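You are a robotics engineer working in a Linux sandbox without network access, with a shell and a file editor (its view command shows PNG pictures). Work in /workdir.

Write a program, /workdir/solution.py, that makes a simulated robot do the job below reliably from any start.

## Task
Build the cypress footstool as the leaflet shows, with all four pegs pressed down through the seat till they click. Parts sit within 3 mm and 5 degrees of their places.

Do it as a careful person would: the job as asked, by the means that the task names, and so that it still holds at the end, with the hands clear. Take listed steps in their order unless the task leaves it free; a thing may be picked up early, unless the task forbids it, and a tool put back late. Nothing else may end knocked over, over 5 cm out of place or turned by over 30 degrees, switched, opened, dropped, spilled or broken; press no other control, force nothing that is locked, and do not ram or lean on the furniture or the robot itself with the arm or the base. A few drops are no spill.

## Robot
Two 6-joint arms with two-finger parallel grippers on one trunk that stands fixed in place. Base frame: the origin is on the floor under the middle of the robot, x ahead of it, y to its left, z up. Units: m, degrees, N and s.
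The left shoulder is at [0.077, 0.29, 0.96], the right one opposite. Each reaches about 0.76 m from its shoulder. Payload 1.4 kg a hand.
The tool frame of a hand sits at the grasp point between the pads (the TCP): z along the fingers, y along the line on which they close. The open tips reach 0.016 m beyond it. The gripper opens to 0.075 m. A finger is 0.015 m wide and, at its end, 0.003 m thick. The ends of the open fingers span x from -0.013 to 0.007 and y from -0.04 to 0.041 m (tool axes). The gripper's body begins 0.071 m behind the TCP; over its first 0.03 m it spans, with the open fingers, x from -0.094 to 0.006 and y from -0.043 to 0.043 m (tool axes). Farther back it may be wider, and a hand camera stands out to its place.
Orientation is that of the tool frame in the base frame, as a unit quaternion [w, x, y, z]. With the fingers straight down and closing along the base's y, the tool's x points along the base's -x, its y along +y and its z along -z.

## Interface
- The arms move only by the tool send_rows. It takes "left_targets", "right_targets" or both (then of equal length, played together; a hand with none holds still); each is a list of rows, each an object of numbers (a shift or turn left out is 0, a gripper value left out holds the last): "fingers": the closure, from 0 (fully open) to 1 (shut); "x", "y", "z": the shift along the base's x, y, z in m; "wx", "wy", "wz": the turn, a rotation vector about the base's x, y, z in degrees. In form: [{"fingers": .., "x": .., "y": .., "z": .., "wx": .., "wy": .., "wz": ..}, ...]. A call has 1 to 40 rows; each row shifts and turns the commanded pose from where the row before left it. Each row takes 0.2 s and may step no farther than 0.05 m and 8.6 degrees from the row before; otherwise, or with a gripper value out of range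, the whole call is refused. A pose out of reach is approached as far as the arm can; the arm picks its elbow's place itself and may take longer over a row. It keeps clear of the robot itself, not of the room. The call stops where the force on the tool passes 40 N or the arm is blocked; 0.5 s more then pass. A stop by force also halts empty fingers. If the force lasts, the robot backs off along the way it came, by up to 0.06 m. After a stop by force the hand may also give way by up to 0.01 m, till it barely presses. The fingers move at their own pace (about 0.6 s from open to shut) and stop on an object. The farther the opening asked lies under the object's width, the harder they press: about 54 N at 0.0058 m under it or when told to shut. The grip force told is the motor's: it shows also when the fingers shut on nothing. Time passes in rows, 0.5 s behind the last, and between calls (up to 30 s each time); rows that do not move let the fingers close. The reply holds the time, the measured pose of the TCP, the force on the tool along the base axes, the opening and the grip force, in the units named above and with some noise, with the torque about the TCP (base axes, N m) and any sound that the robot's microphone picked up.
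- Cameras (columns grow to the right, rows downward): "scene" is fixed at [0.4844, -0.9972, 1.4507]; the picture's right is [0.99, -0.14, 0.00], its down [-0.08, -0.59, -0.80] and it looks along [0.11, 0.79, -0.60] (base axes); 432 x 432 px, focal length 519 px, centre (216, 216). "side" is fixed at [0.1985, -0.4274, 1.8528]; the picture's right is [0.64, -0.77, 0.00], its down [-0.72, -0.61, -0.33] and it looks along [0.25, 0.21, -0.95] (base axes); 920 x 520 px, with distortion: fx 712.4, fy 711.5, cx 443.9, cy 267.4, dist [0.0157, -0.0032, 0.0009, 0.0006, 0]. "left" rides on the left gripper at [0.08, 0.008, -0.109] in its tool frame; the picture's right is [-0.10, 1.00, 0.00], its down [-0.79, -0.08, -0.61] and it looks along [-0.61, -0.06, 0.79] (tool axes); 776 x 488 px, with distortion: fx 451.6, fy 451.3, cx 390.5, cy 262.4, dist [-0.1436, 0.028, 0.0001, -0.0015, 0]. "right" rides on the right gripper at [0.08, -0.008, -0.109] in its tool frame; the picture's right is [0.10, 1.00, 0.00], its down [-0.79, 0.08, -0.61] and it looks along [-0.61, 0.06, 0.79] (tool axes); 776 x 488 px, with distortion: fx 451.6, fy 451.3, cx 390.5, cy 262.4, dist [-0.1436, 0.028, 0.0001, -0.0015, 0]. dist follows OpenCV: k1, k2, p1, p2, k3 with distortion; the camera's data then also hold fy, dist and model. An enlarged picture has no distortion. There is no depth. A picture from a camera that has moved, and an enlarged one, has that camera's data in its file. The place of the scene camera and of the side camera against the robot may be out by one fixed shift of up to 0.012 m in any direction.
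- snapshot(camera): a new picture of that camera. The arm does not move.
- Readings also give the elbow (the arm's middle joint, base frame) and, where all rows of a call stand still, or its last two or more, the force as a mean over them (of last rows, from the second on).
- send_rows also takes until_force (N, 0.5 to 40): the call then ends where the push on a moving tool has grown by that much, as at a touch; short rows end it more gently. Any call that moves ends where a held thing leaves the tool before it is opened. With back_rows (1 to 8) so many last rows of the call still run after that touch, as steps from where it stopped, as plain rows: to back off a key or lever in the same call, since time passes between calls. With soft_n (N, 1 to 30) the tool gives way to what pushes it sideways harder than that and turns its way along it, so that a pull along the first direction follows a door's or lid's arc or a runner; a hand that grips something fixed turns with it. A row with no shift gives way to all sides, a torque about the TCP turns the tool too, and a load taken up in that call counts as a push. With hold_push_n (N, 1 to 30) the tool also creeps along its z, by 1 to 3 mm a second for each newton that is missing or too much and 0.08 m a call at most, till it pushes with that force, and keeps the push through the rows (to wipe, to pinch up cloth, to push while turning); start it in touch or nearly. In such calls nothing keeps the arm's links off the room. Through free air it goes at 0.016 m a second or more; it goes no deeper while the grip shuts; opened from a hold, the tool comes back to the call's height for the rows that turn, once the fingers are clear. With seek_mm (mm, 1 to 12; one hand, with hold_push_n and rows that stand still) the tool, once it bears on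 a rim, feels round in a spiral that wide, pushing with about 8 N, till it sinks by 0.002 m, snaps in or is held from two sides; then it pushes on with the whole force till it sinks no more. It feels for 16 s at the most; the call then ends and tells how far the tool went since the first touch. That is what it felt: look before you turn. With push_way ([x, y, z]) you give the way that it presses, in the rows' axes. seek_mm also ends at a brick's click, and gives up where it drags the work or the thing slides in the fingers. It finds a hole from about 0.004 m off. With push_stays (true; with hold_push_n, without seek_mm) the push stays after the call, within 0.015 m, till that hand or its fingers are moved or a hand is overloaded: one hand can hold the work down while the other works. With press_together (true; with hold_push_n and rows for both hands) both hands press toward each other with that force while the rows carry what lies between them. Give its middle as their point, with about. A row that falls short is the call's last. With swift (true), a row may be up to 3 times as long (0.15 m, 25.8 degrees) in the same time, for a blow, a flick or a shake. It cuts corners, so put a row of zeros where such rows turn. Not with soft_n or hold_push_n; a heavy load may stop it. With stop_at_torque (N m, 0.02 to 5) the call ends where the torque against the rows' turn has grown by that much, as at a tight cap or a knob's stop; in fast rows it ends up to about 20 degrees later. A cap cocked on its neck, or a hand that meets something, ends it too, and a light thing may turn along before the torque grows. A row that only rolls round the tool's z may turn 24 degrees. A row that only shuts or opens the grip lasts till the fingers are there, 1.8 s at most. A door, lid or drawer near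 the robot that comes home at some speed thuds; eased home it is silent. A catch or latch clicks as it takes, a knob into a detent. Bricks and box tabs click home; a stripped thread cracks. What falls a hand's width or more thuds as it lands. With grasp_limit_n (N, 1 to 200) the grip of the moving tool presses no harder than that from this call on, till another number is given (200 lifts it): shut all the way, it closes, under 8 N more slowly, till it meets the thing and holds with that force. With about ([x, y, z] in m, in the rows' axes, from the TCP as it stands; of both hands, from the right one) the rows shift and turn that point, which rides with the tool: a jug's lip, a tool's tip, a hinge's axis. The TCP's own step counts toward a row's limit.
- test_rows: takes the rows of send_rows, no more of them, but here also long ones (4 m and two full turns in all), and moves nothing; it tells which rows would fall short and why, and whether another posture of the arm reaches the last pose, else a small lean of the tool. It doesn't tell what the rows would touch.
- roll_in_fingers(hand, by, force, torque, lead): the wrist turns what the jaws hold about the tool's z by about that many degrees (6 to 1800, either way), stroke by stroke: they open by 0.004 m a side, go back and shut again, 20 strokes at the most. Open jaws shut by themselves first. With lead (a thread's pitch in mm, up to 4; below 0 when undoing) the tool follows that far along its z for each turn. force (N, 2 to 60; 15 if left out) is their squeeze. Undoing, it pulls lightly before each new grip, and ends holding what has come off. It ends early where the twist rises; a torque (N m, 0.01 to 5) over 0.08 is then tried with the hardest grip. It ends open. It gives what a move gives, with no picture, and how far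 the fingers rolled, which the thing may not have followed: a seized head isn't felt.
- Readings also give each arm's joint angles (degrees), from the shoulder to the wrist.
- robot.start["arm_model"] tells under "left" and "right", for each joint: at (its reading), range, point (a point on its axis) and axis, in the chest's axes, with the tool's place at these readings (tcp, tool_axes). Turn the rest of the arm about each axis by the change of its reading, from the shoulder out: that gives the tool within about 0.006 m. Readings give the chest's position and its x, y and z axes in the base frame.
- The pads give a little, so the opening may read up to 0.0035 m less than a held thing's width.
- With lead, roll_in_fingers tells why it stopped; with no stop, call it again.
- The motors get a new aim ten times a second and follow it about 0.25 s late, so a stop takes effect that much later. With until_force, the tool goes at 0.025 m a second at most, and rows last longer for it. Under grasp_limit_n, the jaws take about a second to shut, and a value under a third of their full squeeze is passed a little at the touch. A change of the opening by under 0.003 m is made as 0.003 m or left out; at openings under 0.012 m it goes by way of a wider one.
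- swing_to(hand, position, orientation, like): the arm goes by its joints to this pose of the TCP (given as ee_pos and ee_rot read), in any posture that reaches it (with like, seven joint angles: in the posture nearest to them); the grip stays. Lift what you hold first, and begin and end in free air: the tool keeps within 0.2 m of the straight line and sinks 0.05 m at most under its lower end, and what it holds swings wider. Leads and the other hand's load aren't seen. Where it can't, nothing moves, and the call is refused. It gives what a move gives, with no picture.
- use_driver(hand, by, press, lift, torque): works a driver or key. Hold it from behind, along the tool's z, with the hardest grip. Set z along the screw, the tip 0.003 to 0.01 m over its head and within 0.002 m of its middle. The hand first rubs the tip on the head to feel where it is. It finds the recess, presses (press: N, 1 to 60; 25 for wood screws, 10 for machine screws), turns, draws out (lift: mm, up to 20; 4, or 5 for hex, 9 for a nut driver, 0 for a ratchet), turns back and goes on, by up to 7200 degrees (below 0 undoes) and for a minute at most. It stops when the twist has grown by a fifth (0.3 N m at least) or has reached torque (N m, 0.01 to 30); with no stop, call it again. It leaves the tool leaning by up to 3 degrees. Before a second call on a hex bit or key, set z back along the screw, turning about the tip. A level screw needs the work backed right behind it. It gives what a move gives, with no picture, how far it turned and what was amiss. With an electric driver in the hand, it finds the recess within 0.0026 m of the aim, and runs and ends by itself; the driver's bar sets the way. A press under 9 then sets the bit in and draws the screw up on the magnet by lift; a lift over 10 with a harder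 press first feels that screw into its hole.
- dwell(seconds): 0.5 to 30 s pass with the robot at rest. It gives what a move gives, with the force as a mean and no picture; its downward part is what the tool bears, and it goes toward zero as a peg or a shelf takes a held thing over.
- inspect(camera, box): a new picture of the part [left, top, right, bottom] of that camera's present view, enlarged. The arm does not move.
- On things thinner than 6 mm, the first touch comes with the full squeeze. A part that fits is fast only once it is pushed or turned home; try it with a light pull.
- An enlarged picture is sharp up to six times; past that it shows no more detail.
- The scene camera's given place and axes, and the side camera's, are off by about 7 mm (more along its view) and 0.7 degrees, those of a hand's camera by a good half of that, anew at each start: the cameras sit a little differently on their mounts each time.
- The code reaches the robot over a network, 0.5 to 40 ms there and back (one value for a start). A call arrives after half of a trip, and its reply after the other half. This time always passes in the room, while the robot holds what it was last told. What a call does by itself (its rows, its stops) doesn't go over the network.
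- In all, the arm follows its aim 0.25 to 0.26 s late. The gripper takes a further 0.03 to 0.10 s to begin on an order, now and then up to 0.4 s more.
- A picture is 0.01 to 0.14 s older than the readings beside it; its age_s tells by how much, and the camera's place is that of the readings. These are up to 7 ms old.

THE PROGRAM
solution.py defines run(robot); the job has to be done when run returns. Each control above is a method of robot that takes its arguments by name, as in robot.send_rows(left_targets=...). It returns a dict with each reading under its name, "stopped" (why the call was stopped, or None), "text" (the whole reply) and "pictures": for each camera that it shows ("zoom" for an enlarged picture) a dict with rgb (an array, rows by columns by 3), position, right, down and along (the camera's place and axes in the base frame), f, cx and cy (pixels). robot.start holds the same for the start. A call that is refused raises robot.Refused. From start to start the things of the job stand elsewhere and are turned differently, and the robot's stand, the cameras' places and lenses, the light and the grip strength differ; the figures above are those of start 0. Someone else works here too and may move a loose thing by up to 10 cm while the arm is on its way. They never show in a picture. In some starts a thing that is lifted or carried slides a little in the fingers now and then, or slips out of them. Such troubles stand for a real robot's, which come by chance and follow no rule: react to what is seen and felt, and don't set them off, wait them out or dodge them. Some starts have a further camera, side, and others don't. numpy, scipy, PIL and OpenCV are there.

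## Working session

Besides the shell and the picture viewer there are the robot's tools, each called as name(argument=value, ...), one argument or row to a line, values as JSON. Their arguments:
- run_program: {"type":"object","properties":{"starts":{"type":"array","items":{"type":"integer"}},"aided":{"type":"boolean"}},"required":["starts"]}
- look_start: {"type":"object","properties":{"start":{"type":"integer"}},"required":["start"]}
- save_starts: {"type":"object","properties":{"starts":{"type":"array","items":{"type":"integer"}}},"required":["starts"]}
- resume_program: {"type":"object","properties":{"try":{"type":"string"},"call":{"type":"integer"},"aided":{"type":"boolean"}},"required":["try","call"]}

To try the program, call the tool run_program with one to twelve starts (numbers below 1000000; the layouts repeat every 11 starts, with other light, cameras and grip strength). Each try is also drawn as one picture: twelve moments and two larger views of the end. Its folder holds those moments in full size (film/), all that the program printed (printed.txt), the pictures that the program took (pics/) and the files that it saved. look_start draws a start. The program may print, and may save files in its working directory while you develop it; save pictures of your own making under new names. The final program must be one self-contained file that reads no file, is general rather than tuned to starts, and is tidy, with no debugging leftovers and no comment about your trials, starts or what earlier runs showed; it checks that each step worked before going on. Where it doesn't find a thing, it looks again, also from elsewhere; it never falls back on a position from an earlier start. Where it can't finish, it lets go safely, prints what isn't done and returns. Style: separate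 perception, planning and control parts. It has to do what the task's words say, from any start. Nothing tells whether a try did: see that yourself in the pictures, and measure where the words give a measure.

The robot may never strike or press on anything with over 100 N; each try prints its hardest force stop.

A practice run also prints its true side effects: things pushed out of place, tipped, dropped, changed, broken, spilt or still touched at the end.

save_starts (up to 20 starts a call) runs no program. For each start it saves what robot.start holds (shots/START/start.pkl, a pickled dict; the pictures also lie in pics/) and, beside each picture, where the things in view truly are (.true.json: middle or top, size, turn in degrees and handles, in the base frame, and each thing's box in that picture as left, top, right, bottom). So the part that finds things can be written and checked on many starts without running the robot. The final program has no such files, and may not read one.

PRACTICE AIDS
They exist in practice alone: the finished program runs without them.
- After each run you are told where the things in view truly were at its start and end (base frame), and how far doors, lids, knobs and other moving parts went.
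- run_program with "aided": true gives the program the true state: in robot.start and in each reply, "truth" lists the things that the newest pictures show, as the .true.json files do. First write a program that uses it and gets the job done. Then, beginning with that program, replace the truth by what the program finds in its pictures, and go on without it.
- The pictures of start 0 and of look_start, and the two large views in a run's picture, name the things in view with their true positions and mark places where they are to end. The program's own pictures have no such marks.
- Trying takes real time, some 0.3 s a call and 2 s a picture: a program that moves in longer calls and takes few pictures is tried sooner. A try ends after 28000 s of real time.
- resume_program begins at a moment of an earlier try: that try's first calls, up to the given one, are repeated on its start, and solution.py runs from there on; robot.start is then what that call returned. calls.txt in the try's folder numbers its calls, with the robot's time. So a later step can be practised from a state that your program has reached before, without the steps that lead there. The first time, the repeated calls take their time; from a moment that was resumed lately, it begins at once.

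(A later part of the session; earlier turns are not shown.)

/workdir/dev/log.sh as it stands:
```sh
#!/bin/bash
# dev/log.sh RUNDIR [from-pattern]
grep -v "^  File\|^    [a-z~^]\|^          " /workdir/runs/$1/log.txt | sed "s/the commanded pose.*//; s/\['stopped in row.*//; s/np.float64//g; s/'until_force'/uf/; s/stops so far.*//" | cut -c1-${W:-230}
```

```bash
cd /workdir; cat src/g1_space.py
```

```text
# ======================================================================================
# Planning, first part: room to move, ways through it, and grips.
# ======================================================================================

AMPLE = 0.03  # clearances are not told apart beyond this
RIGHTING = 4.0  # the cost of the grips that serve to stand a fallen board up
LEAST_ROOM, EASY_ROOM = 4.0, 16.0  # degrees to the end of a joint's range


def clearances(points, obstacles):
    """How far each point is from the nearest of some (shape, pose) pairs, up to twice what is ample."""
    columns = np.ascontiguousarray(points.reshape(-1, 3).T)
    squares = np.full(columns.shape[1], (2 * AMPLE) ** 2)
    if len(obstacles) and len(squares):
        corners = spread_over(np.array([where for _, where in obstacles]), np.array([shape.corners for shape, _ in obstacles]))
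        lows, highs = corners.min(1) - 2 * AMPLE, corners.max(1) + 2 * AMPLE
        for k in np.flatnonzero(((lows < columns.max(1)) & (highs > columns.min(1))).all(1)):
            shape, where = obstacles[k]
            near = np.flatnonzero(((columns > lows[k, :, None]) & (columns < highs[k, :, None])).all(0))
            local = where[:3, :3].T @ (columns[:, near] - where[:3, 3:])
            outside = np.maximum(np.maximum(shape.boxes[:, 0, :, None] - local, local - shape.boxes[:, 1, :, None]), 0)
            squares[near] = np.minimum(squares[near], (outside ** 2).sum(1).min(0))
    return np.sqrt(squares).reshape(points.shape[:-1])


@cache
def hand_skin(opening):
    """Points on a hand, in the tool frame, and the room that each needs."""
    groups = [(lump_points(finger_lumps(opening), 0.011), 0.003), (lump_points(palm_lumps(opening), 0.02), 0.007),
              (lump_points(CAMERA_LUMPS + MOTOR_LUMPS, 0.026), 0.008)]
    return np.vstack([points for points, _ in groups]), np.concatenate([np.full(len(points), room) for points, room in groups])


@cache
def outer_skin(shape):
    return lump_points([box_lump(shape.low, shape.high)], 0.014)


HAND_CORNERS = np.array([(x, side * y, z) for x, y, z in ((0.108, 0.02, -0.107), (0.008, 0.04, -0.058), (-0.096, 0.04, -0.058))
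                         for side in (-1, 1)])
ARM_SKINS = {link: lump_points([ARM_LUMPS[link]], 0.05) for link in (2, 3)}
HAND_BLOCK = Shape([[(-0.096, -0.06, -0.2), (0.01, 0.06, FINGER_REACH)], [(0.0, -0.02, -0.14), (0.108, 0.02, -0.107)]])
ARM_BLOCKS = {link: Shape([[corners[0, 0, 0], corners[1, 1, 1]]]) for link, corners in ARM_LUMPS.items()}


def arm_obstacles(arm, joints=None):
    links = arm.links(joints)
    return [(HAND_BLOCK, links[-1])] + [(block, links[link]) for link, block in ARM_BLOCKS.items()]


def link_clearances(links, obstacles):
    """The clearance of the forearm and the wrist, for each of some postures."""
    points = np.concatenate([spread_over(links[link], skin) for link, skin in ARM_SKINS.items()], -2)
    return clearances(points, obstacles).min(-1) - 0.01


def arm_clearance(arm, tools, opening, obstacles):
    """The least clearance of an arm with its tool at these poses. The fingers may touch the table."""
    skin, room = hand_skin(opening)
    points = spread_over(np.asarray(tools), skin)
    above = np.where(room > 0.005, points[..., 2] - TABLE - room, np.where(points[..., 2] < TABLE - 0.001, -1, AMPLE))
    least = min(np.minimum(clearances(points, obstacles) - room, above).min(), AMPLE)
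    return least if least < 0 else min(least, link_clearances(arm.links(arm.solve(tools)), obstacles).min())


def reach_costs(arm, tools):
    """Nothing for poses that the arm reaches with ease, infinite for those that it does not reach."""
    joints = arm.solve(tools)
    room = arm.room(joints)
    return np.where(room < LEAST_ROOM, np.inf, 0.5 * np.clip(1 - room / EASY_ROOM, 0, 1) + 0.3 * arm.failures_near(joints) ** 2)


class WayFinder:
    """Finds ways through the joints' space on which an arm keeps clear, and its load stays low over the bare table."""

    def __init__(self, arm, goal, obstacles, table, opening):
        self.arm, self.obstacles, self.table = arm, obstacles, table
        self.skin, self.room = hand_skin(round(opening, 3))
        self.probes = np.vstack([HAND_CORNERS, Z * FINGER_REACH])
        if arm.load is not None:
            load = carry(arm.in_hand, outer_skin(arm.load.shape))
            self.probes = np.vstack([self.probes, load[-8:], load[:-8:len(load) // 10]])
            self.skin, self.room = np.vstack([self.skin, load]), np.r_[self.room, np.full(len(load), 0.002)]
        self.ends = np.array([arm.joints, goal])
        self.end_tools = arm.links(self.ends)[-1]
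        self.end_gaps = self._clearance(self.ends)

    def search(self):
        """The corners of the way, as joint readings; None if there is none."""
        if self.arm.load is None and self._passable(*self.ends, 0.025):
            return self.ends[1:]
        corners = self._corners()
        for wanted, cramped in ((0.025, False), (0.014, False), (0.006, False), (0.006, True)):
            stops = np.vstack([self.ends, corners[self._is_clear(corners, wanted)][:90]])
            if cramped:
                stops = np.vstack([stops[:60], *(self._exits(end, wanted) for end in self.ends)])
            costs, passed = self._costs(stops), set()
            for _ in range(700):
                lengths, before = dijkstra(costs, indices=1, return_predecessors=True)
                if np.isinf(lengths[0]):
                    break
                way = [0]
                while way[-1] != 1:
                    way.append(before[way[-1]])
                for first, second in zip(way, way[1:]):
                    if (first, second) not in passed and not self._passable(stops[first], stops[second], wanted):
                        costs[first, second] = costs[second, first] = np.inf
                        break
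                    passed.add((first, second))
                else:
                    return stops[way[1:]]
        return None

    def _corners(self):
        """Joint readings over both ends, and in pairs, one low and one high, scattered between them."""
        chance, count = np.random.default_rng(len(self.arm.failures)), 200
        over = [raised(tool, height) for height in (0.015, 0.035, 0.07, 0.12, 0.17) for tool in self.end_tools]
        shares = chance.uniform(-0.1, 1.1, (count, 1))
        joints = self.ends[0] + (shares + chance.uniform(-0.3, 0.8, (count, 1))).clip(0, 1) * (self.ends[1] - self.ends[0])
        if self.arm.load is None or self.arm.load.shape is PEG:
            joints[:, 3:] += chance.normal(size=(count, 3)) * [12, 5, 15] * chance.uniform(-1, 1.5, (count, 1)).clip(0)
        tools = np.repeat(self.arm.links(joints)[-1][:, None], 2, 1)
        first, last = self.end_tools[:, :3, 3]
        places = (first + shares * (last - first))[:, :2] + chance.normal(size=(count, 2)) * chance.uniform(0.01, 0.12, (count, 1))
        low, high = sorted((first[2], last[2]))
        tools[:, :, :2, 3] = places[:, None]
        tools[:, :, 2, 3] = [low, high] + chance.uniform(size=(count, 2)) ** 2 * [0.08, max(0.95 - high, 0) + 0.1]
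        if self.arm.load is not None:
            tools = tools[np.argsort(self._harm(tools).sum(1) * chance.uniform(size=count))]
        tools = tools.reshape(-1, 4, 4)
        return self.arm.solve(np.vstack([over, tools[np.abs(tools[:, 1, 3]) < 0.58]]))

    def _exits(self, end, wanted):
        """The freest joint readings that lie a short, clear stretch from one end: for a hand that is under something."""
        joints = end + np.random.default_rng(0).normal(size=(200, 6)) * [6, 8, 10, 10, 10, 12]
        joints = joints[self._is_clear(joints, wanted)]
        exits = (near for near in joints[np.argsort(-self._clearance(joints))] if self._passable(end, near, wanted))
        return np.reshape(list(itertools.islice(exits, 15)), (-1, 6))

    def _costs(self, stops):
        """What each straight stretch costs: its length, weighed by the harm that a slip would do on it and by its risk of being blocked."""
        first, second = np.triu_indices(len(stops), 1)
        shares = np.array([0.1, 0.3, 0.5, 0.7, 0.9])[:, None, None]
        tools = self.arm.links(stops[first] + shares * (stops[second] - stops[first]))[-1]
        probes = spread_over(tools, self.probes)
        weights = 1 + 30 * (np.minimum(clearances(probes, self.obstacles), probes[..., 2] - TABLE) < 0.012).any((0, 2))
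        if self.arm.load is not None:
            weights = weights * self._harm(tools).mean(0)
        costs = np.zeros((len(stops), len(stops)))
        costs[first, second] = weights * np.linalg.norm((stops[first] - stops[second]) * [1, 1, 1, 0.6, 0.6, 0.4], axis=1) + 6
        return costs + costs.T

    def _harm(self, tools):
        """How bad it would be if the load fell from these poses: it scatters with height, and may hit parts or leave the table."""
        shape, poses = self.arm.load.shape, tools @ self.arm.in_hand
        corners = spread_over(poses, shape.corners)
        height = (corners[..., 2].min(-1) - TABLE).clip(0)
        lost = self.table.brink(corners[..., 0].min(-1), height) * (1 - 0.65 * poses[..., 2, 2] ** 8)
        points = np.concatenate([corners[..., ::3, :], corners.mean(-2, keepdims=True)], -2)
        points[..., 2] = TABLE + 0.01
        shadows = [(other, pose(where[:3, :3], (*where[:2, 3], TABLE))) for other, where in self.obstacles
                   if (other is STOOL if shape is PEG else isinstance(other, Board))]
        over = clearances(points, shadows).min(-1) < 0.005
        harm = 100 * lost * (1 - 0.6 * over) if shape is PEG else 60 * lost + 3 * over
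        return harm + (height / 0.05).clip(0.5) + 8 * ~self.table.holds(corners, -0.01)

    def _clearance(self, joints):
        links = self.arm.links(joints)
        points = spread_over(links[-1], self.skin)
        gaps = (np.minimum(clearances(points, self.obstacles), points[..., 2] - TABLE) - self.room).min(-1)
        return np.minimum(gaps, link_clearances(links, self.obstacles))

    def _is_clear(self, joints, wanted):
        """Near the ends, no more clearance is asked for than these have."""
        clear = self.arm.room(joints) >= min(1.0, *self.arm.room(self.ends) - 1)
        if clear.any():
            places = self.arm.links(joints[clear])[-1][:, None, :3, 3]
            allowed = (self.end_gaps - 0.002 + 6 * wanted * np.linalg.norm(places - self.end_tools[:, :3, 3], axis=2)).min(1)
            clear[clear] = self._clearance(joints[clear]) >= np.minimum(allowed, wanted)
        return clear

    def _passable(self, first, second, wanted):
        joints = np.linspace(first, second, int(np.abs(second - first).max() / 2) + 3)
        return all(self._is_clear(joints[2::5], wanted)) and all(self._is_clear(joints, wanted))


def camera_aimed(place, target, above_axis=8.0):
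    """The tool pose at a place from which its camera has a target a little above the picture's middle."""
    facing = heading(np.subtract(target, place))
    tool = pose(pointing(facing), place)
    for _ in range(3):
        tool = pose(pointing(facing, angle_between(target - carry(tool, HAND_CAMERA), -Z) + above_axis - CAMERA_LEAN), place)
    return tool


def arm_points(arm, joints):
    """The middle of the forearm, the wrist and the TCP."""
    links = arm.links(joints)
    return np.stack([links[2] @ shift(0.12), links[3], links[-1]], -3)[..., :3, 3]


def choose_lookout(arm, target, sight_lines, busy=()):
    """Joint readings at which an idle arm looks at a target, and leaves these lines of sight and these places free."""
    side = SIDES[arm.hand]
    places = [(x, side * y, z) for x, y in ((0.23, 0.3), (0.25, 0.38), (0.27, 0.47), (0.21, 0.46), (0.18, 0.51)) for z in (1.0, 1.06, 1.12)]
    aimed = [camera_aimed(place, target) for place in places]
    tools = aimed + [pose(turn(Z, side * 20) @ tool[:3, :3], tool[:3, 3]) for tool in aimed] + [pose(pointing(0), place) for place in places]
    lines = np.array([np.linspace(*line, 40) for line in sight_lines])
    options = []
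    for joints, askance in zip(arm.solve(tools), np.repeat((0.0, 0.1, 0.6), len(places))):
        if arm.room(joints) >= LEAST_ROOM:
            blocked = (clearances(lines, arm_obstacles(arm, joints)).min(1) < 0.015).mean()
            gaps = np.linalg.norm(arm_points(arm, joints)[:, None] - np.reshape(busy, (-1, 3)), axis=2).min(1, initial=1.0)
            options.append((blocked + 6 * (0.3 - gaps).clip(0).sum() + askance + np.abs(joints - arm.joints).sum() / 1500, joints))
    return min(options, key=lambda option: option[0])[1]


def choose_viewpoint(arm, target, obstacles, low=False):
    """Joint readings at which a hand's camera looks closely at a spot on the table; None if there are none."""
    outward = heading(target - [SWING_AXIS[0], SIDES[arm.hand] * SWING_AXIS[1], 0])
    stands = itertools.product((0.06, 0.09), (0.14, 0.18)) if low else itertools.product((0.2, 0.24, 0.16), (0.06, 0.12, 0.18))
    for (height, away), aside in itertools.product(stands, (0, 25, -25, 50, -50, 75, -75)):
        tool = camera_aimed(target + Z * height - away * turn(Z, outward + aside)[:, 0], target)
        if arm.room(arm.solve(tool)) >= LEAST_ROOM and arm_clearance(arm, [tool], FULL_OPENING, obstacles) > 0.02:
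            return arm.solve(tool)
    return None


def choose_retreat(arm, obstacles):
    """The pose to which a hand can go straight that leaves the table the farthest below it."""
    tool, options = arm.tool.pose, []
    inward = unit(np.array([SWING_AXIS[0], SIDES[arm.hand] * SWING_AXIS[1], tool[2, 3]]) - tool[:3, 3])
    least = min(arm_clearance(arm, [tool], round(arm.opening, 3), obstacles), 0.008) - 0.002
    least_room = np.clip(arm.room(arm.joints) - 1, 0, LEAST_ROOM)
    for way, length in itertools.product((Z, Z + 0.5 * inward, Z - tool[:3, 2], Z - 0.5 * inward), (0.16, 0.12, 0.08, 0.04)):
        tools = np.array([shift(*way / way[2] * length * share) @ tool for share in np.linspace(0.1, 1, 10)])
        if tools[-1, 2, 3] < 1.0 and arm.room(arm.solve(tools)).min() > least_room:
            if arm_clearance(arm, tools, round(arm.opening, 3), obstacles) >= least:
                options.append((length - 0.01 * norm(way[:2]), tools[-1]))
    return max(options, key=lambda option: option[0], default=(0, tool))[1]


def choose_vantage(arm, body, grip, obstacles):
    """A pose from which to see a peg from above before taking it at a slant; None if the grip needs none or has none."""
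    hover = grip.hover(body.pose)
    if body.shape is PEG and hover[2, 0] < -0.4:
        for degrees, height in itertools.product((30, 20, 10), (0.03, 0.015, 0.05)):
            tool = shift(*body.middle + Z * height) @ pose(turn(hover[:3, 1], degrees)) @ shift(*-body.middle) @ hover
            if arm.room(arm.solve(tool)) >= LEAST_ROOM and arm_clearance(arm, [tool], grip.opening, obstacles) > 0.012:
                return tool
    return None


@dataclass
class Grip:
    tool: np.ndarray  # in the part's frame
    width: float
    opening: float
    back_off: float  # along the fingers, till they are well clear of the part
    cost: float

    def hover(self, where):
        return where @ self.tool @ shift(z=-self.back_off)


def pinches(shape, tip, up, closing, width, opening, depth, leans, cost=0.0):
    """Grips from above with the fingers' lowest corner at tip, this deep under the part's top, camera on either side."""
    grips = []
    for side, lean in itertools.product((1, -1), leans):
        rotation = np.c_[np.cross(side * closing, -up), side * closing, -up] @ turn(Y, -lean)
        place = tip + up * 0.007 * abs(math.sin(math.radians(lean))) - rotation[:, 2] * FINGER_REACH
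        awkward = max(lean - 15, -lean, 0) / 70
        grip = Grip(pose(rotation, place), width, opening, (depth + 0.022) / math.cos(math.radians(lean)), cost + awkward)
        skin, room = hand_skin(opening)
        if (clearances(carry(grip.tool, skin), [(shape, np.eye(4))]) >= room).all():
            grips.append(grip)
    return grips


def make_grips():
    leans = (-12, 0, 12, 22, 32, 40)
    leg = pinches(LEG, Z * (LEG_HIGH - 0.046), Z, X, LEG_THICK, 0.055, 0.046, leans)
    for y in (-0.04, 0.04):
        leg += pinches(LEG, Y * y + Z * (LEG_HIGH - 0.034), Z, X, LEG_THICK, 0.055, 0.034, leans, 0.35)
    for side in (-1, 1):
        horn, width = Y * side * (LEG_WIDE + LEG_NOTCH) / 4 + Z * LEG_HIGH, (LEG_WIDE - LEG_NOTCH) / 2
        for up in (X, -X):
            leg += pinches(LEG, horn - Z * 0.012 - up * 0.008, up, Y, width, 0.07, 0.019, (0, 15, 28), RIGHTING)
            slanted = pinches(LEG, horn - Z * 0.02 - up * 0.008, up, Y, width, 0.07, 0.019, (45,), RIGHTING)
            leg += [grip for grip in slanted if grip.tool[2, 2] < 0]
    leg += [grip for up in (Y, -Y) for grip in pinches(LEG, up * 0.02 + Z * 0.08, up, X, LEG_THICK, 0.055, 0.05, (0, 45), RIGHTING)]
    rail = [grip for up in (Y, -Y) for grip in pinches(RAIL, Z * RAIL_HIGH / 2 - up * 0.007, up, Z, RAIL_HIGH, 0.062, 0.016,
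                                                       (0, 15, 28, 45), RIGHTING)]
    for x in (0, -0.025, 0.025, -0.05, 0.05):
        rail += pinches(RAIL, X * x + Z * (RAIL_HIGH - 0.026), Z, Y, RAIL_THICK, 0.05, 0.026, leans, 6 * abs(x))
    seat = []
    for x in (0, -0.012, 0.012, -0.024, 0.024):
        seat += pinches(SEAT, X * x + Z * 0.004, Z, Y, 2 * SLOT_INNER, 0.055, 0.018, leans, 10 * abs(x))
    bottom = X * (PEG_THICK / 2 - 0.0003)
    peg = []
    for opening, cost in ((0.032, 0.0), (0.022, 0.2)):
        peg += pinches(PEG, bottom, -X, Y, PEG_THICK, opening, PEG_THICK, (0, 15, 28), cost)
        for end in (-1, 1):
            slanted = pinches(PEG, bottom + Z * end * 0.008, -X, Y, PEG_THICK, opening, PEG_THICK, (45,), cost - 0.4)
            peg += [grip for grip in slanted if grip.tool[2, 2] * end < 0]
    peg += pinches(PEG, bottom, -X, Z, PEG_LONG, 0.058, PEG_THICK, (0, 15, 28, 38), 0.4)
    stool = [replace(grip, tool=SEAT_PLACE @ grip.tool) for grip in seat[:len(seat) // 5]]
    return {LEG: leg, RAIL: rail, SEAT: seat, PEG: peg, STOOL: stool}


GRIPS = make_grips()
```

```bash
cd /workdir; W=170 dev/log.sh 021_start62 | sed -n '172,250p' | cut -c1-170
```

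```text
   164 236s l n1 cmd[0.0 0.0 0.0] 0.0d got[1.9 -3.5 1.8] F[2 -2 -0] w54.8 g0    
   165 238s l n4 cmd[-8.7 34.4 38.3] 0.1d got[-8.2 32.5 39.3] F[-3 3 -1] w54.8 g0    
 look 168 lri 1.3s S 0.93/810 d[-2.6 -0.3 -0.8] 0.4 L 0.95/125 L 0.94/111 tool l[-1.6 -0.6 -0.5] 0.2 s[4 3 5]
== step at call 168 238s 18:27:37
= site [421.5 -174.8 740.0] y105.0 t0.0 built 3 seat[-0.5 1.5 0.1] y0.1 t0.0 leg[-0.1 0.2 0.0] y0.1 t0.0 leg[0.0 -0.2 0.0] y0.5 t0.0 rail[-0.4 -0.4 0.5] y0.3 t0.8   
park left    
   169 243s l n15 cmd[-177.4 445.5 118.9] 26.5d got[-174.8 448.6 120.1] F[1 -0 -0] w74.9 g0    
 look 171 il 0.9s S 0.96/214 l 0.47/9 B 0.99/40 P 1.00/13 P 1.00/13 P 1.00/33 P 1.00/11 R 0.91/11 tool l[-1.5 -0.6 1.1] 0.4 s[2 2 3]
take right seat [420.1 -175.6 868.0] y-75.0 t0.0  
   172 249s r n20 cmd[162.9 225.9 -66.4] 128.2d got[164.2 225.7 -66.2] F[-1 -1 0] w55.1 g0    
 look 174 rl 0.7s S 0.98/609 tool l[-0.3 -0.7 -1.3] 0.2 s[1 1 1] r[1.0 3.0 0.7] 0.5 s[3 4 4]
   175 251s r n1 cmd[-3.1 -6.7 -6.3] 1.2d got[-4.6 -7.2 -5.4] F[-0 0 -1] w55.1 g0    
   176 253s r n3 cmd[3.2 -7.7 -35.8] 0.3d got[3.7 -7.2 -34.3] F[0 1 1] w55.1 g0 {uf: 20.0}   
 look 177 r 0.4s S 0.93/163 tool r[-0.9 2.3 0.1] 0.3 s[2 2 3]
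   178 254s r n1 cmd[0.3 -2.4 -6.5] 0.3d got[0.6 -2.2 -6.6] F[0 1 -1] w55.1 g0    
   179 257s r n1 cmd[0.0 0.0 0.0] 0.0d got[-0.3 -0.1 -1.1] F[1 0 -0] w36.0 g6 {'grasp_limit_n': 6}   
   180 258s r n1 cmd[0.0 0.0 0.0] 0.0d got[0.0 0.1 0.0] F[-0 -0 -1] w35.6 g58 {'grasp_limit_n': 200}   
   181 260s r n3 cmd[0.5 0.1 32.9] 0.0d got[-0.8 -0.2 31.1] F[-1 0 -3] w35.6 g59    
fit_in right   
   182 269s r n40 cmd[105.2 19.7 14.0] 179.9d got[107.2 18.1 12.7] F[3 0 -2] w35.6 g58    
   183 271s r n9 cmd[-94.2 -22.4 -12.4] 0.0d got[-97.0 -20.8 -10.4] F[2 -1 -4] w35.6 g58    
 look 185 rl 1.2s S* 0.88/351 d[1.2 -0.9 -0.4] 0.5 L 0.75/264 L 0.88/7 tool r[1.2 -0.4 -0.6] 0.5 s[3 4 4]
   186 274s r n2 cmd[-0.9 3.9 -24.6] 1.0d got[-1.0 2.1 -23.7] F[0 -0 -3] w35.6 g58 {uf: 20.0}   
   187 275s r n1 cmd[0.1 1.1 -0.6] 0.2d got[0.4 0.7 -0.6] F[-0 -1 -3] w35.6 g59    
   188 276s r n1 cmd[-0.1 0.6 -0.2] 0.1d got[-0.1 0.0 0.0] F[-0 -0 -2] w35.6 g58    
   189 276s r n1 cmd[-0.0 0.6 -0.2] 0.1d got[0.3 0.9 -1.4] F[-0 -2 -3] w35.6 g58    
 look 191 rl 1.0s S* 0.94/379 d[0.1 0.0 0.6] 0.1 L 0.97/167 L 0.50/4 tool r[0.0 0.0 0.6] 0.1 s[2 2 2]
 look 191 rl 0.8s S* 0.94/379 d[0.1 0.1 0.6] 0.1 L 0.97/167 L 1.00/21 d[2.6 -5.4 0.0] 2.1 tool r[0.0 0.1 0.6] 0.1 s[2 2 2]
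   192 279s r n1 cmd[1.0 -2.6 0.4] 0.5d got[1.0 -1.3 0.7] F[-2 -0 -2] w35.6 g58    
   193 280s r n1 cmd[-0.0 -0.8 -0.2] 0.2d got[0.5 -0.7 -0.1] F[-1 0 -4] w35.6 g58    
   194 281s r n1 cmd[-0.3 -0.4 -0.1] 0.2d got[0.4 -0.2 -0.4] F[-1 -1 -2] w35.6 g58    
   195 282s r n1 cmd[-0.5 -0.3 0.1] 0.2d got[-0.7 -1.0 0.0] F[1 0 -2] w35.6 g58    
 look 197 rl 0.9s S* 0.93/377 d[-0.4 1.6 -0.7] 0.2 L 0.97/168 L 0.78/4 d[0.6 -0.7 0.0] 0.3 tool r[-0.4 1.7 -0.7] 0.2 s[1 1 1]
   198 283s r n1 cmd[0.5 -1.5 0.9] 0.5d got[0.1 -1.4 0.0] F[1 1 -3] w35.6 g58    
 look 200 rl 0.8s S* 0.95/378 d[-0.0 0.3 -0.1] 0.1 L 0.95/167 L 0.91/21 tool
   201 285s r n1 cmd[0.3 -0.4 0.0] 0.1d got[0.8 -0.1 0.9] F[-0 1 -4] w35.6 g57    
   202 286s r n1 cmd[-0.3 -0.2 -0.5] 0.1d got[0.0 0.5 -0.4] F[1 -1 -2] w35.6 g58    
   203 287s r n1 cmd[-0.3 -0.5 -0.3] 0.1d got[-0.7 -0.5 -0.1] F[1 1 -3] w35.6 g58    
   204 289s r n12 cmd[-0.1 -0.0 -11.4] 0.0d got[-0.4 -0.3 -4.7] F[-1 0 -1] w35.6 g58 {uf: 8} STOP in row 8 (right hand): touch  
   205 290s r n1 cmd[0.1 0.0 5.3] 0.0d got[0.5 -0.6 3.9] F[-2 0 -4] w35.6 g57    
   206 291s r n1 cmd[0.2 0.7 1.4] 0.4d got[-0.4 1.3 0.9] F[-1 -2 -3] w35.6 g58    
 look 208 rl 0.8s S* 0.94/375 d[0.9 -1.4 0.4] 0.2 L 0.95/167 L 0.96/23 tool r[0.8 -1.4 0.4] 0.2 s[1 2 2]
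   209 292s r n1 cmd[-0.2 0.9 -1.0] 0.3d got[0.9 0.4 -0.1] F[-0 0 -3] w35.6 g58    
   210 293s r n1 cmd[-0.7 0.3 -0.5] 0.1d got[-1.6 -0.6 -1.0] F[1 1 -3] w35.6 g57    
   211 294s r n1 cmd[0.3 0.7 0.1] 0.1d got[0.8 0.5 0.3] F[-1 0 -4] w35.6 g58    
   212 295s r n1 cmd[-0.2 0.4 -0.1] 0.1d got[0.2 0.2 0.1] F[-0 0 -3] w35.6 g58    
   213 295s r n1 cmd[-0.3 0.2 -0.2] 0.1d got[0.1 1.4 0.8] F[-1 -1 -3] w35.6 g58    
   214 296s r n1 cmd[-0.3 -0.6 -0.6] 0.1d got[-0.7 -0.4 -0.7] F[-0 1 -3] w35.6 g57    
   215 297s r n1 cmd[0.1 -0.4 -0.2] 0.0d got[0.0 0.0 -0.1] F[0 1 -3] w35.6 g58    
   216 298s r n1 cmd[0.1 -0.4 -0.2] 0.0d got[0.3 -0.4 -0.2] F[0 1 -3] w35.6 g58    
   217 300s r n12 cmd[-0.1 -0.0 -11.1] 0.0d got[-1.2 0.0 -4.4] F[-2 -1 -1] w35.6 g58 {uf: 8} STOP in row 9 (right hand): touch  
   218 301s r n1 cmd[0.1 0.0 5.3] 0.0d got[0.2 -0.4 2.8] F[0 -0 -4] w35.6 g58    
   219 302s r n1 cmd[0.9 0.2 2.5] 0.4d got[1.3 -0.1 2.7] F[2 0 -3] w35.6 g58    
 look 221 rl 0.9s S* 0.94/375 d[-0.4 0.9 -0.6] 0.3 L 0.94/167 L 1.00/23 tool r[-0.4 1.0 -0.5] 0.3 s[2 2 2]
   222 304s r n1 cmd[0.1 -0.8 -0.6] 0.3d got[0.4 -0.5 -0.6] F[-2 -0 -3] w35.6 g58    
   223 306s r n11 cmd[-0.1 -0.0 -11.0] 0.0d got[-0.2 1.9 -4.2] F[0 0 -0] w35.6 g58 {uf: 8} STOP in row 9 (right hand): touch  
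   224 307s r n1 cmd[0.1 0.0 5.2] 0.0d got[1.0 -1.1 3.1] F[-0 0 -4] w35.6 g58    
!! TROUBLE at 224 the seat does not go in < fit_in
== step at call 224 307s 18:30:06
withdraw left 
withdraw right 
survey 
park left   
   225 309s l n6 cmd[20.2 78.4 -58.1] 25.6d got[18.1 78.3 -58.7] F[-1 -0 0] w74.9 g0    
 look 229 iclr 2.6s B 0.89/233 P 1.00/44 P 1.00/35 P 1.00/15 P 1.00/19 R 0.96/2 l 0.28/2 tool l[1.4 -1.1 0.8] 0.5 s[2 2 2]
put_down right  
   230 320s r n37 cmd[-12.6 5.3 18.6] 180.7d got[-13.8 5.4 19.6] F[-2 -0 -3] w35.6 g58    
 look 232 rc 0.7s S* 0.96/319 d[1.1 1.9 0.6] 0.3 tool r[1.3 1.9 0.6] 0.3 s[4 4 4]
   233 322s r n2 cmd[0.8 -1.4 -22.6] 0.4d got[0.0 -1.8 -22.5] F[0 0 -2] w35.6 g58 {uf: 20.0}   
   234 325s r n14 cmd[-0.2 -0.1 -14.0] 0.0d got[0.8 -0.9 -3.8] F[-2 0 -2] w35.6 g58 {uf: 8} STOP in row 8 (right hand): touch  
let_go right  
   235 326s r n1 cmd[0.0 0.0 0.0] 0.0d got[1.7 0.4 -0.5] F[0 0 0] w54.8 g0    
   236 327s r n3 cmd[-1.4 8.8 39.8] 0.0d got[-1.8 8.3 40.1] F[0 -0 -1] w54.8 g0    
 look 237 r 0.3s S 1.00/182 d[-1.4 0.6 2.5] 0.8 tool r[-0.4 0.0 2.5] 0.4 s[3 3 3]
= site [417.8 -178.0 740.0] y107.5 t0.0 built 1 seat[1.2 -0.8 2.8] y-1.7 t0.4 leg[0.0 0.0 -0.0] y0.0 t0.0 leg[0.7 -8.3 0.0] y-2.3 t0.0 rail[1.2 -4.9 0.7] y-2.3 t0.3   
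park right    
   238 334s r n20 cmd[-161.7 -219.3 71.3] 129.4d got[-161.9 -218.4 71.7] F[1 -0 1] w74.9 g0    
take left seat [418.2 -176.7 870.8] y-74.3 t0.4  
   239 337s l n16 cmd[153.1 -521.9 -60.5] 40.4d got[151.5 -521.2 -60.7] F[-2 2 0] w54.8 g0    
```

```bash
cd /workdir; for d in runs/019_start* runs/021_start*; do echo -n "${d#runs/}: "; grep -E "^= site.*seat\[" $d/log.txt | sed -E 's/.*built ([0-9]).*seat(\[[^]]*\] y[-0-9.]+).*/\1 \2/' | tr '\n' '|' | cut -c1-150; echo; done; W=170 dev/log.sh 021_start62 | sed -n '160,172p' | cut -c1-170
```

```text
019_start44: 4 [0.1 -0.1 0.1] y0.0|4 [0.6 0.4 0.1] y0.0|

019_start45: 4 [-0.2 -0.0 0.4] y-0.0|4 [-0.6 0.6 0.3] y0.1|

019_start46: 3 [-1.8 -0.7 0.5] y0.2|4 [0.1 0.2 0.2] y-0.0|4 [2.8 -0.1 0.2] y0.2|4 [0.4 -1.5 0.2] y0.7|

019_start47: 4 [0.1 -0.1 1.1] y0.0|4 [-0.6 1.2 1.1] y-0.1|

019_start48: 3 [-0.8 -0.5 1.9] y0.1|4 [-0.1 -0.1 -0.3] y-0.0|4 [-0.2 0.3 -0.3] y0.0|

019_start49: 
019_start50: 4 [0.0 0.2 0.0] y-0.0|4 [-0.2 -0.4 0.0] y0.0|

019_start51: 4 [-0.0 0.2 0.1] y0.0|4 [-0.4 -0.5 0.1] y0.0|

019_start52: 4 [0.1 0.1 0.1] y-0.0|4 [-0.4 0.2 0.0] y0.0|

019_start53: 4 [0.0 0.1 -0.0] y-0.0|4 [-0.0 -0.2 -0.1] y0.0|

019_start54: 4 [-0.1 -0.0 0.5] y-0.0|4 [-0.5 0.4 0.4] y0.0|

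019_start55: 4 [-0.0 -0.1 -0.2] y-0.0|4 [0.3 0.2 -0.2] y-0.1|

021_start56: 4 [-0.0 0.1 0.1] y0.0|4 [0.1 0.2 0.1] y0.1|

021_start57: 4 [-0.0 0.1 0.0] y0.0|4 [0.1 -0.1 0.0] y-0.0|

021_start58: 4 [0.0 -0.0 0.0] y0.0|4 [-0.1 -0.2 -0.0] y0.0|

021_start59: 4 [0.1 0.1 0.1] y-0.0|4 [-0.4 0.2 0.1] y-0.1|

021_start60: 
021_start61: 4 [0.1 0.0 0.0] y-0.0|4 [-0.6 -0.8 -0.0] y0.1|

021_start62: 3 [-0.5 1.5 0.1] y0.1|1 [1.2 -0.8 2.8] y-1.7|4 [0.0 0.2 0.1] y-0.0|4 [0.0 -0.2 0.1] y0.0|

021_start63: 3 [-0.0 1.2 -0.0] y0.2|4 [0.1 0.0 -0.0] y-0.0|4 [0.3 0.0 -0.0] y0.0|4 [0.6 0.2 -0.0] y0.0|

021_start64: 4 [-0.1 0.0 0.2] y0.0|4 [-0.4 0.7 0.1] y0.0|

021_start65: 4 [-0.1 -0.0 0.2] y-0.0|4 [-0.7 0.2 0.2] y0.0|4 [-1.0 0.1 0.2] y0.0|

021_start66: 4 [0.0 -0.0 -0.1] y0.0|4 [0.4 0.5 -0.1] y-0.0|

021_start67: 4 [-0.1 0.0 0.1] y0.0|4 [-0.1 1.0 0.0] y-0.1|

   149 224s l n1 cmd[-0.5 0.3 -1.3] 0.2d got[-1.2 1.2 -3.8] F[1 -1 -3] w35.6 g58    
 look 152 lri 1.2s S* 0.87/646 d[1.5 1.8 -2.1] 0.3 L 0.96/129 L 0.93/114 tool l[1.4 1.7 -2.0] 0.4 s[3 3 4]
   153 226s l n1 cmd[-1.1 -2.4 3.7] 0.4d got[0.8 -3.4 5.8] F[-2 2 -3] w35.6 g58    
   154 227s l n1 cmd[-1.1 0.6 -1.4] 0.1d got[-2.8 1.7 -4.5] F[1 -1 -3] w35.6 g57    
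   155 228s l n1 cmd[0.5 -0.4 1.3] 0.2d got[0.4 -0.1 0.5] F[-1 2 -4] w35.6 g58    
 look 158 lri 1.4s S* 0.86/655 d[0.9 0.0 1.1] 0.1 L 0.95/131 L 0.92/115 tool l[0.9 -0.0 1.1] 0.1 s[2 2 3]
   159 230s l n1 cmd[-0.3 -0.5 -0.6] 0.2d got[0.0 -1.3 1.2] F[1 0 -3] w35.6 g58    
   160 231s l n1 cmd[-0.2 0.5 -1.1] 0.2d got[-0.6 0.3 -1.6] F[1 -1 -3] w35.6 g58    
   161 232s l n1 cmd[0.2 0.3 -0.2] 0.1d got[0.0 0.0 -0.1] F[0 -1 -2] w35.6 g58    
   162 232s l n1 cmd[0.2 0.3 -0.1] 0.1d got[-0.1 0.4 -0.6] F[2 -2 -3] w35.6 g58    
   163 235s l n11 cmd[0.1 -0.1 -10.6] 0.0d got[1.8 -0.2 -5.9] F[1 -1 4] w35.6 g58 {uf: 8}   
let_go left  
   164 236s l n1 cmd[0.0 0.0 0.0] 0.0d got[1.9 -3.5 1.8] F[2 -2 -0] w54.8 g0    
```

```bash
cd /workdir; ls runs/021_start63 runs/021_start63/film; grep -n "heard" runs/021_start63/log.txt | cut -c1-150
```

```text
runs/021_start63:
calls.txt
ck
film
film.png
log.txt
pics
printed.txt
solution.py

runs/021_start63/film:
00_0s.png
01_46s.png
02_77s.png
03_101s.png
04_133s.png
05_172s.png
06_220s.png
07_277s.png
08_338s.png
09_421s.png
10_527s.png
11_637s.png
295:   276 383s l n4 cmd[2.3 -1.0 1.8] 0.8d got[0.4 0.5 -1.3] F[-2 0 9] w0.0 g36   heard: snap ['heard']
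354:   332 459s r n5 cmd[-2.8 -1.2 -4.6] 0.9d got[-0.6 -1.5 -4.8] F[-0 0 13] w0.0 g37   heard: snap ['heard']
378:   352 489s l n37 cmd[141.1 -96.1 159.9] 107.5d got[143.3 96.6 168.4] F[-1 0 1] w0.0 g41  STOP in row 17 (left hand): the held thing left the tool
438:   401 556s l n5 cmd[-1.2 0.6 -4.4] 0.5d got[0.1 0.3 -4.3] F[1 -2 10] w0.0 g37   heard: snap ['heard']
493:   453 627s r n5 cmd[-0.6 -0.1 -5.1] 0.2d got[0.1 0.0 -3.4] F[1 -0 13] w0.0 g41   heard: snap ['heard']
```

View /workdir/runs/021_start63/film.png

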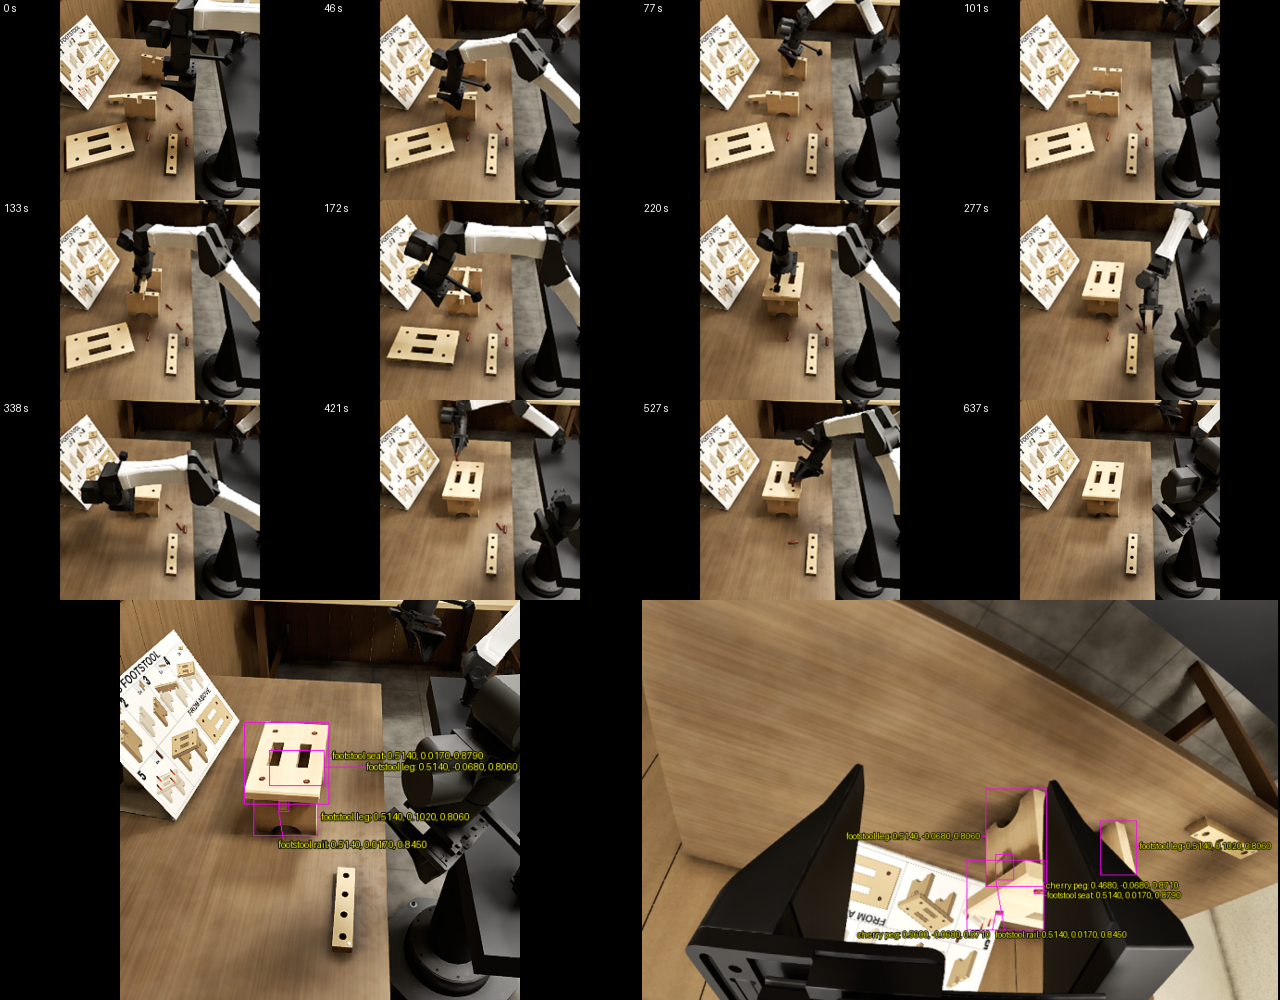

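```bash
cd /workdir; W=175 dev/log.sh 021_start66 | sed -n '226,277p' | cut -c1-175
```

```text
   213 300s l n11 cmd[-18.6 158.1 -2.2] 68.0d got[-18.4 158.4 -1.4] F[0 -0 0] w75.1 g0    
 look 215 il 0.5s B 0.94/94 P 1.00/8 P 1.00/33 P 0.80/8 S 1.00/39 tool l[2.5 -2.5 0.9] 0.8 s[4 3 3]
take right peg [354.8 -302.6 746.0] y-86.0 t90.0  
   216 305s r n14 cmd[-223.9 87.7 -99.9] 75.9d got[-224.4 86.7 -99.6] F[1 -0 0] w31.8 g0    
 look 217 r 0.3s P 1.00/39 d[0.8 -0.5 0.0] 0.7 tool r[-0.5 -1.1 0.1] 0.3 s[4 3 3]
   218 307s r n6 cmd[-12.2 -24.2 -51.6] 31.0d got[-11.5 -23.7 -51.9] F[-0 0 0] w31.8 g0    
 look 219 r 0.6s b 0.58/15 tool r[-0.4 0.3 0.8] 0.4 s[4 3 3]
   220 308s r n1 cmd[-0.7 -1.4 -0.6] 0.5d got[-0.4 -0.3 0.1] F[0 -0 -0] w31.8 g0    
   221 311s r n3 cmd[15.7 29.1 -28.8] 0.1d got[14.8 29.2 -28.7] F[-0 -1 0] w31.8 g0 {uf: 20.0}   
 look 222 r 0.5s b 0.57/3 tool r[-0.3 -1.2 -0.3] 0.3 s[4 3 2]
   223 312s r n1 cmd[1.0 1.2 -2.6] 0.2d got[1.4 1.6 -2.2] F[-1 1 -0] w31.8 g0    
   224 314s r n8 cmd[-0.0 0.0 -7.9] 0.0d got[-0.8 0.2 -1.0] F[0 -0 -1] w31.8 g0 {uf: 8} STOP in row 4 (right hand): touch  
   225 316s r n1 cmd[0.0 0.0 0.0] 0.0d got[0.5 -1.6 0.0] F[-1 0 1] w11.1 g5 {'grasp_limit_n': 6}   
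   226 317s r n1 cmd[0.0 0.0 0.0] 0.0d got[0.9 0.0 -0.1] F[-0 0 0] w10.4 g51 {'grasp_limit_n': 200}   
   227 318s r n2 cmd[0.1 -0.0 24.7] 0.0d got[-1.8 1.0 23.4] F[0 -0 -1] w10.4 g50    
fit_in right   
   228 327s r n39 cmd[119.8 -94.7 166.6] 191.0d got[121.5 -94.4 170.4] F[-0 -0 1] w10.4 g51    
 look 229 r 0.5s P* 0.89/9 d[-0.8 -0.6 -0.1] 0.4 S 0.84/243 tool
   230 329s r n2 cmd[-1.6 -0.9 -19.6] 0.7d got[-1.5 -1.6 -18.7] F[-0 -0 2] w10.4 g51 {uf: 20.0}   
 look 233 rci 1.0s P* 1.00/15 d[-0.6 1.4 2.4] 0.4 S 0.80/548 d[-0.4 -0.2 0.0] 0.1 tool r[-0.2 1.7 0.1] 0.2 s[1 2 2]
   234 331s r n1 cmd[0.0 -0.9 -4.3] 0.3d got[0.0 0.7 -0.8] F[-2 -0 4] w10.4 g51    
   235 332s r n1 cmd[0.0 -0.9 -2.1] 1.0d got[0.7 0.8 -0.2] F[-1 -1 5] w10.4 g51    
   236 333s r n1 cmd[-0.4 -1.4 -1.9] 0.9d got[0.0 -0.4 -0.4] F[-1 1 4] w10.4 g51    
   237 333s r n1 cmd[-0.4 -1.1 -1.7] 0.7d got[0.0 -0.6 -0.4] F[-2 2 4] w10.4 g51    
   238 334s r n1 cmd[-0.4 -0.8 -1.5] 0.5d got[0.4 0.2 -0.2] F[-2 1 5] w10.4 g51    
   239 335s r n1 cmd[-0.7 -0.9 -1.3] 0.4d got[-0.2 -0.4 -0.1] F[-2 -0 7] w10.4 g52    
   240 336s r n1 cmd[-0.6 -0.6 -1.3] 0.5d got[0.1 -0.1 0.0] F[-1 0 6] w10.4 g51    
   241 336s r n1 cmd[-0.6 -0.6 -1.3] 0.4d got[-0.2 -0.7 -0.4] F[-2 1 8] w10.4 g50    
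   242 337s r n1 cmd[-0.5 -0.1 -1.0] 0.4d got[0.2 0.7 0.1] F[-3 0 7] w10.4 g51    
   243 338s r n1 cmd[-0.6 -0.6 -1.1] 0.4d got[-0.2 -0.5 0.0] F[-2 -0 9] w10.4 g51    
   244 340s r n6 cmd[-0.1 0.0 -11.9] 0.0d got[1.4 2.2 -2.3] F[-5 -1 16] w10.4 g51 {uf: 8}   
   245 343s r n14 cmd[-0.1 0.0 -14.0] 0.0d got[3.2 2.9 -2.6] F[-3 0 19] w10.4 g51 {uf: 8}   
   246 344s r n1 cmd[0.0 -0.0 3.0] 0.0d got[0.2 0.2 0.5] F[-3 0 14] w10.4 g50    
   247 345s r n2 cmd[-5.7 -5.5 3.6] 7.0d got[1.3 -3.8 1.7] F[4 3 12] w10.4 g51    
   248 345s r n1 cmd[-4.2 -0.9 1.2] 0.8d got[-0.8 -2.6 0.4] F[4 2 12] w10.4 g50    
   249 346s r n1 cmd[-3.8 0.7 0.9] 0.7d got[-2.3 -1.8 0.5] F[4 3 11] w10.4 g51    
   250 347s r n1 cmd[-2.4 1.8 0.7] 0.7d got[-1.8 0.0 -0.1] F[4 1 13] w10.4 g51    
 look 251 r 0.9s P* 0.90/10 d[6.5 11.9 1.8] 3.7 b 0.36/65 S 0.71/228 d[-0.2 -0.2 -0.0] 0.1 tool r[5.2 10.3 2.3] 1.2 s[2 3 4]
   252 349s r n1 cmd[-8.3 -8.1 -0.0] 3.3d got[-13.2 -9.1 -10.1] F[6 2 7] w10.4 g51    
   253 350s r n1 cmd[3.4 1.5 6.3] 1.9d got[-0.9 -0.1 0.4] F[3 1 4] w10.4 g51    
   254 350s r n1 cmd[4.0 1.7 6.1] 2.1d got[0.3 0.6 0.6] F[4 0 2] w10.4 g51    
   255 351s r n1 cmd[3.9 1.5 5.7] 1.7d got[0.0 0.3 1.0] F[1 2 1] w10.4 g51    
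 look 256 r 1.2s P* 1.00/6 b 0.22/22 S 0.19/176 tool
 look 256 r 0.5s P* 1.00/6 d[-0.1 -1.0 -1.9] 0.4 b 0.47/16 S 0.67/192 d[-7.7 -15.4 0.0] 3.5 tool r[0.0 -0.8 -2.0] 0.5 s[2 2 2]
   257 354s r n2 cmd[-6.9 -8.3 10.5] 4.7d got[-12.9 -8.9 2.5] F[1 1 -2] w10.4 g51    
   258 355s r n1 cmd[3.9 0.9 4.8] 1.6d got[1.0 -0.3 1.6] F[0 1 -2] w10.4 g51    
   259 355s r n1 cmd[3.4 1.2 3.8] 1.4d got[2.8 0.4 2.8] F[0 0 -1] w10.4 g51    
   260 356s r n1 cmd[1.7 1.0 2.1] 0.9d got[3.6 0.9 5.1] F[0 -0 0] w10.4 g50    
 look 262 ri 1.5s P* 0.40/20 d[-1.5 4.1 -0.7] 3.8 b 0.57/46 S 0.56/484 d[-8.3 -3.5 0.0] 2.0 tool r[-2.5 3.4 0.1] 1.0 s[2 2 3]
 look 262 ri 1.0s P* 0.37/24 d[7.3 6.4 -1.8] 4.6 b 0.55/46 S 0.36/480 d[-1.6 -0.4 -0.0] 0.5 tool r[6.1 5.3 0.0] 1.2 s[2 2 3]
!! TROUBLE at 262 the peg is not where it was expected < fit_in line_up look
== step at call 262 356s 18:30:52
```

```bash
cd /workdir; cat > dev/fstat.py <<'E'
import re, glob, sys, numpy as np
for d in sorted(glob.glob('/workdir/runs/019_start*')+glob.glob('/workdir/runs/021_start*')):
    rows=[]
    for l in open(d+'/log.txt'):
        m=re.match(r'\s+(\d+) \d+s ([lr]) n(\d+) cmd\[(.*?)\] .*got\[(.*?)\] F\[(.*?)\] w([\d.]+) g(\d+)(.*)',l)
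        if m and 'until_force' not in m[9] and float(m[7])>5 and int(m[3])<=3 and float(m[7])<12 : rows.append([float(x) for x in m[6].split()])
    r=np.array(rows)
    if len(r): print(d[-11:], len(r), 'Fz', np.percentile(r[:,2],[0,5,50,95,100]), 'top', sorted(r[:,2])[-6:], 'Fxy max', np.hypot(r[:,0],r[:,1]).max().round(1))
E
python dev/fstat.py | sed 's/np.float64//g; s/[()]//g; s/\.0//g'
```

```text
019_start44 51 Fz [-1.  -1.   0.   3.5  6. ] top [2, 3, 3, 4, 5, 6] Fxy max 3.6
019_start45 31 Fz [-1.  -1.   0.   3.5  7. ] top [1, 1, 1, 2, 5, 7] Fxy max 3.2
019_start46 39 Fz [-2. -1.  0.  2.  2.] top [1, 1, 1, 2, 2, 2] Fxy max 3.2
019_start47 43 Fz [-1. -1.  0.  1.  2.] top [1, 1, 1, 1, 2, 2] Fxy max 3.6
019_start48 38 Fz [-1. -1.  0.  2.  3.] top [2, 2, 2, 2, 2, 3] Fxy max 4.1
019_start49 3 Fz [-1.  -0.7  2.   2.9  3. ] top [-1, 2, 3] Fxy max 2.2
019_start50 44 Fz [-2. -1. -0.  2.  4.] top [1, 2, 2, 2, 3, 4] Fxy max 3
019_start51 43 Fz [-1.  -1.   0.   2.9  4. ] top [2, 2, 2, 3, 3, 4] Fxy max 3.6
019_start52 35 Fz [-1.  -1.   0.   1.3  2. ] top [1, 1, 1, 1, 2, 2] Fxy max 2.2
019_start53 31 Fz [-2.  -1.   0.   1.5  3. ] top [1, 1, 1, 1, 2, 3] Fxy max 3.2
019_start54 23 Fz [-2. -1.  0.  2.  3.] top [1, 2, 2, 2, 2, 3] Fxy max 3.2
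019_start55 58 Fz [-2. -1.  0.  2.  3.] top [2, 2, 2, 2, 3, 3] Fxy max 4.5
021_start56 57 Fz [-2.  -1.   0.   3.2  6. ] top [2, 2, 3, 4, 5, 6] Fxy max 3.2
021_start57 41 Fz [-2. -1.  0.  2.  2.] top [1, 1, 1, 2, 2, 2] Fxy max 3
021_start58 33 Fz [-2. -1.  0.  2.  3.] top [1, 1, 2, 2, 2, 3] Fxy max 3
021_start59 48 Fz [-1. -1.  0.  2.  4.] top [2, 2, 2, 2, 3, 4] Fxy max 4.5
021_start60 3 Fz [-1.  -0.6  3.   3.9  4. ] top [-1, 3, 4] Fxy max 1.4
021_start61 34 Fz [-2. -1. -0.  2.  3.] top [1, 1, 2, 2, 2, 3] Fxy max 4.2
021_start62 32 Fz [-1.   -1.    0.    1.45  3.  ] top [1, 1, 1, 1, 2, 3] Fxy max 3.6
021_start63 28 Fz [-2. -1.  0.  1.  2.] top [1, 1, 1, 1, 1, 2] Fxy max 3
021_start64 37 Fz [-2.  -1.   0.   1.2  2. ] top [1, 1, 1, 1, 2, 2] Fxy max 3.2
021_start65 31 Fz [-2. -1.  0.  1.  1.] top [1, 1, 1, 1, 1, 1] Fxy max 2.2
021_start66 60 Fz [-2.   -15  0.   12.   14.  ] top [9, 11, 12, 12, 13, 14] Fxy max 6.3
021_start67 34 Fz [-1. -1.  0.  2.  2.] top [1, 1, 1, 2, 2, 2] Fxy max 3.2
```

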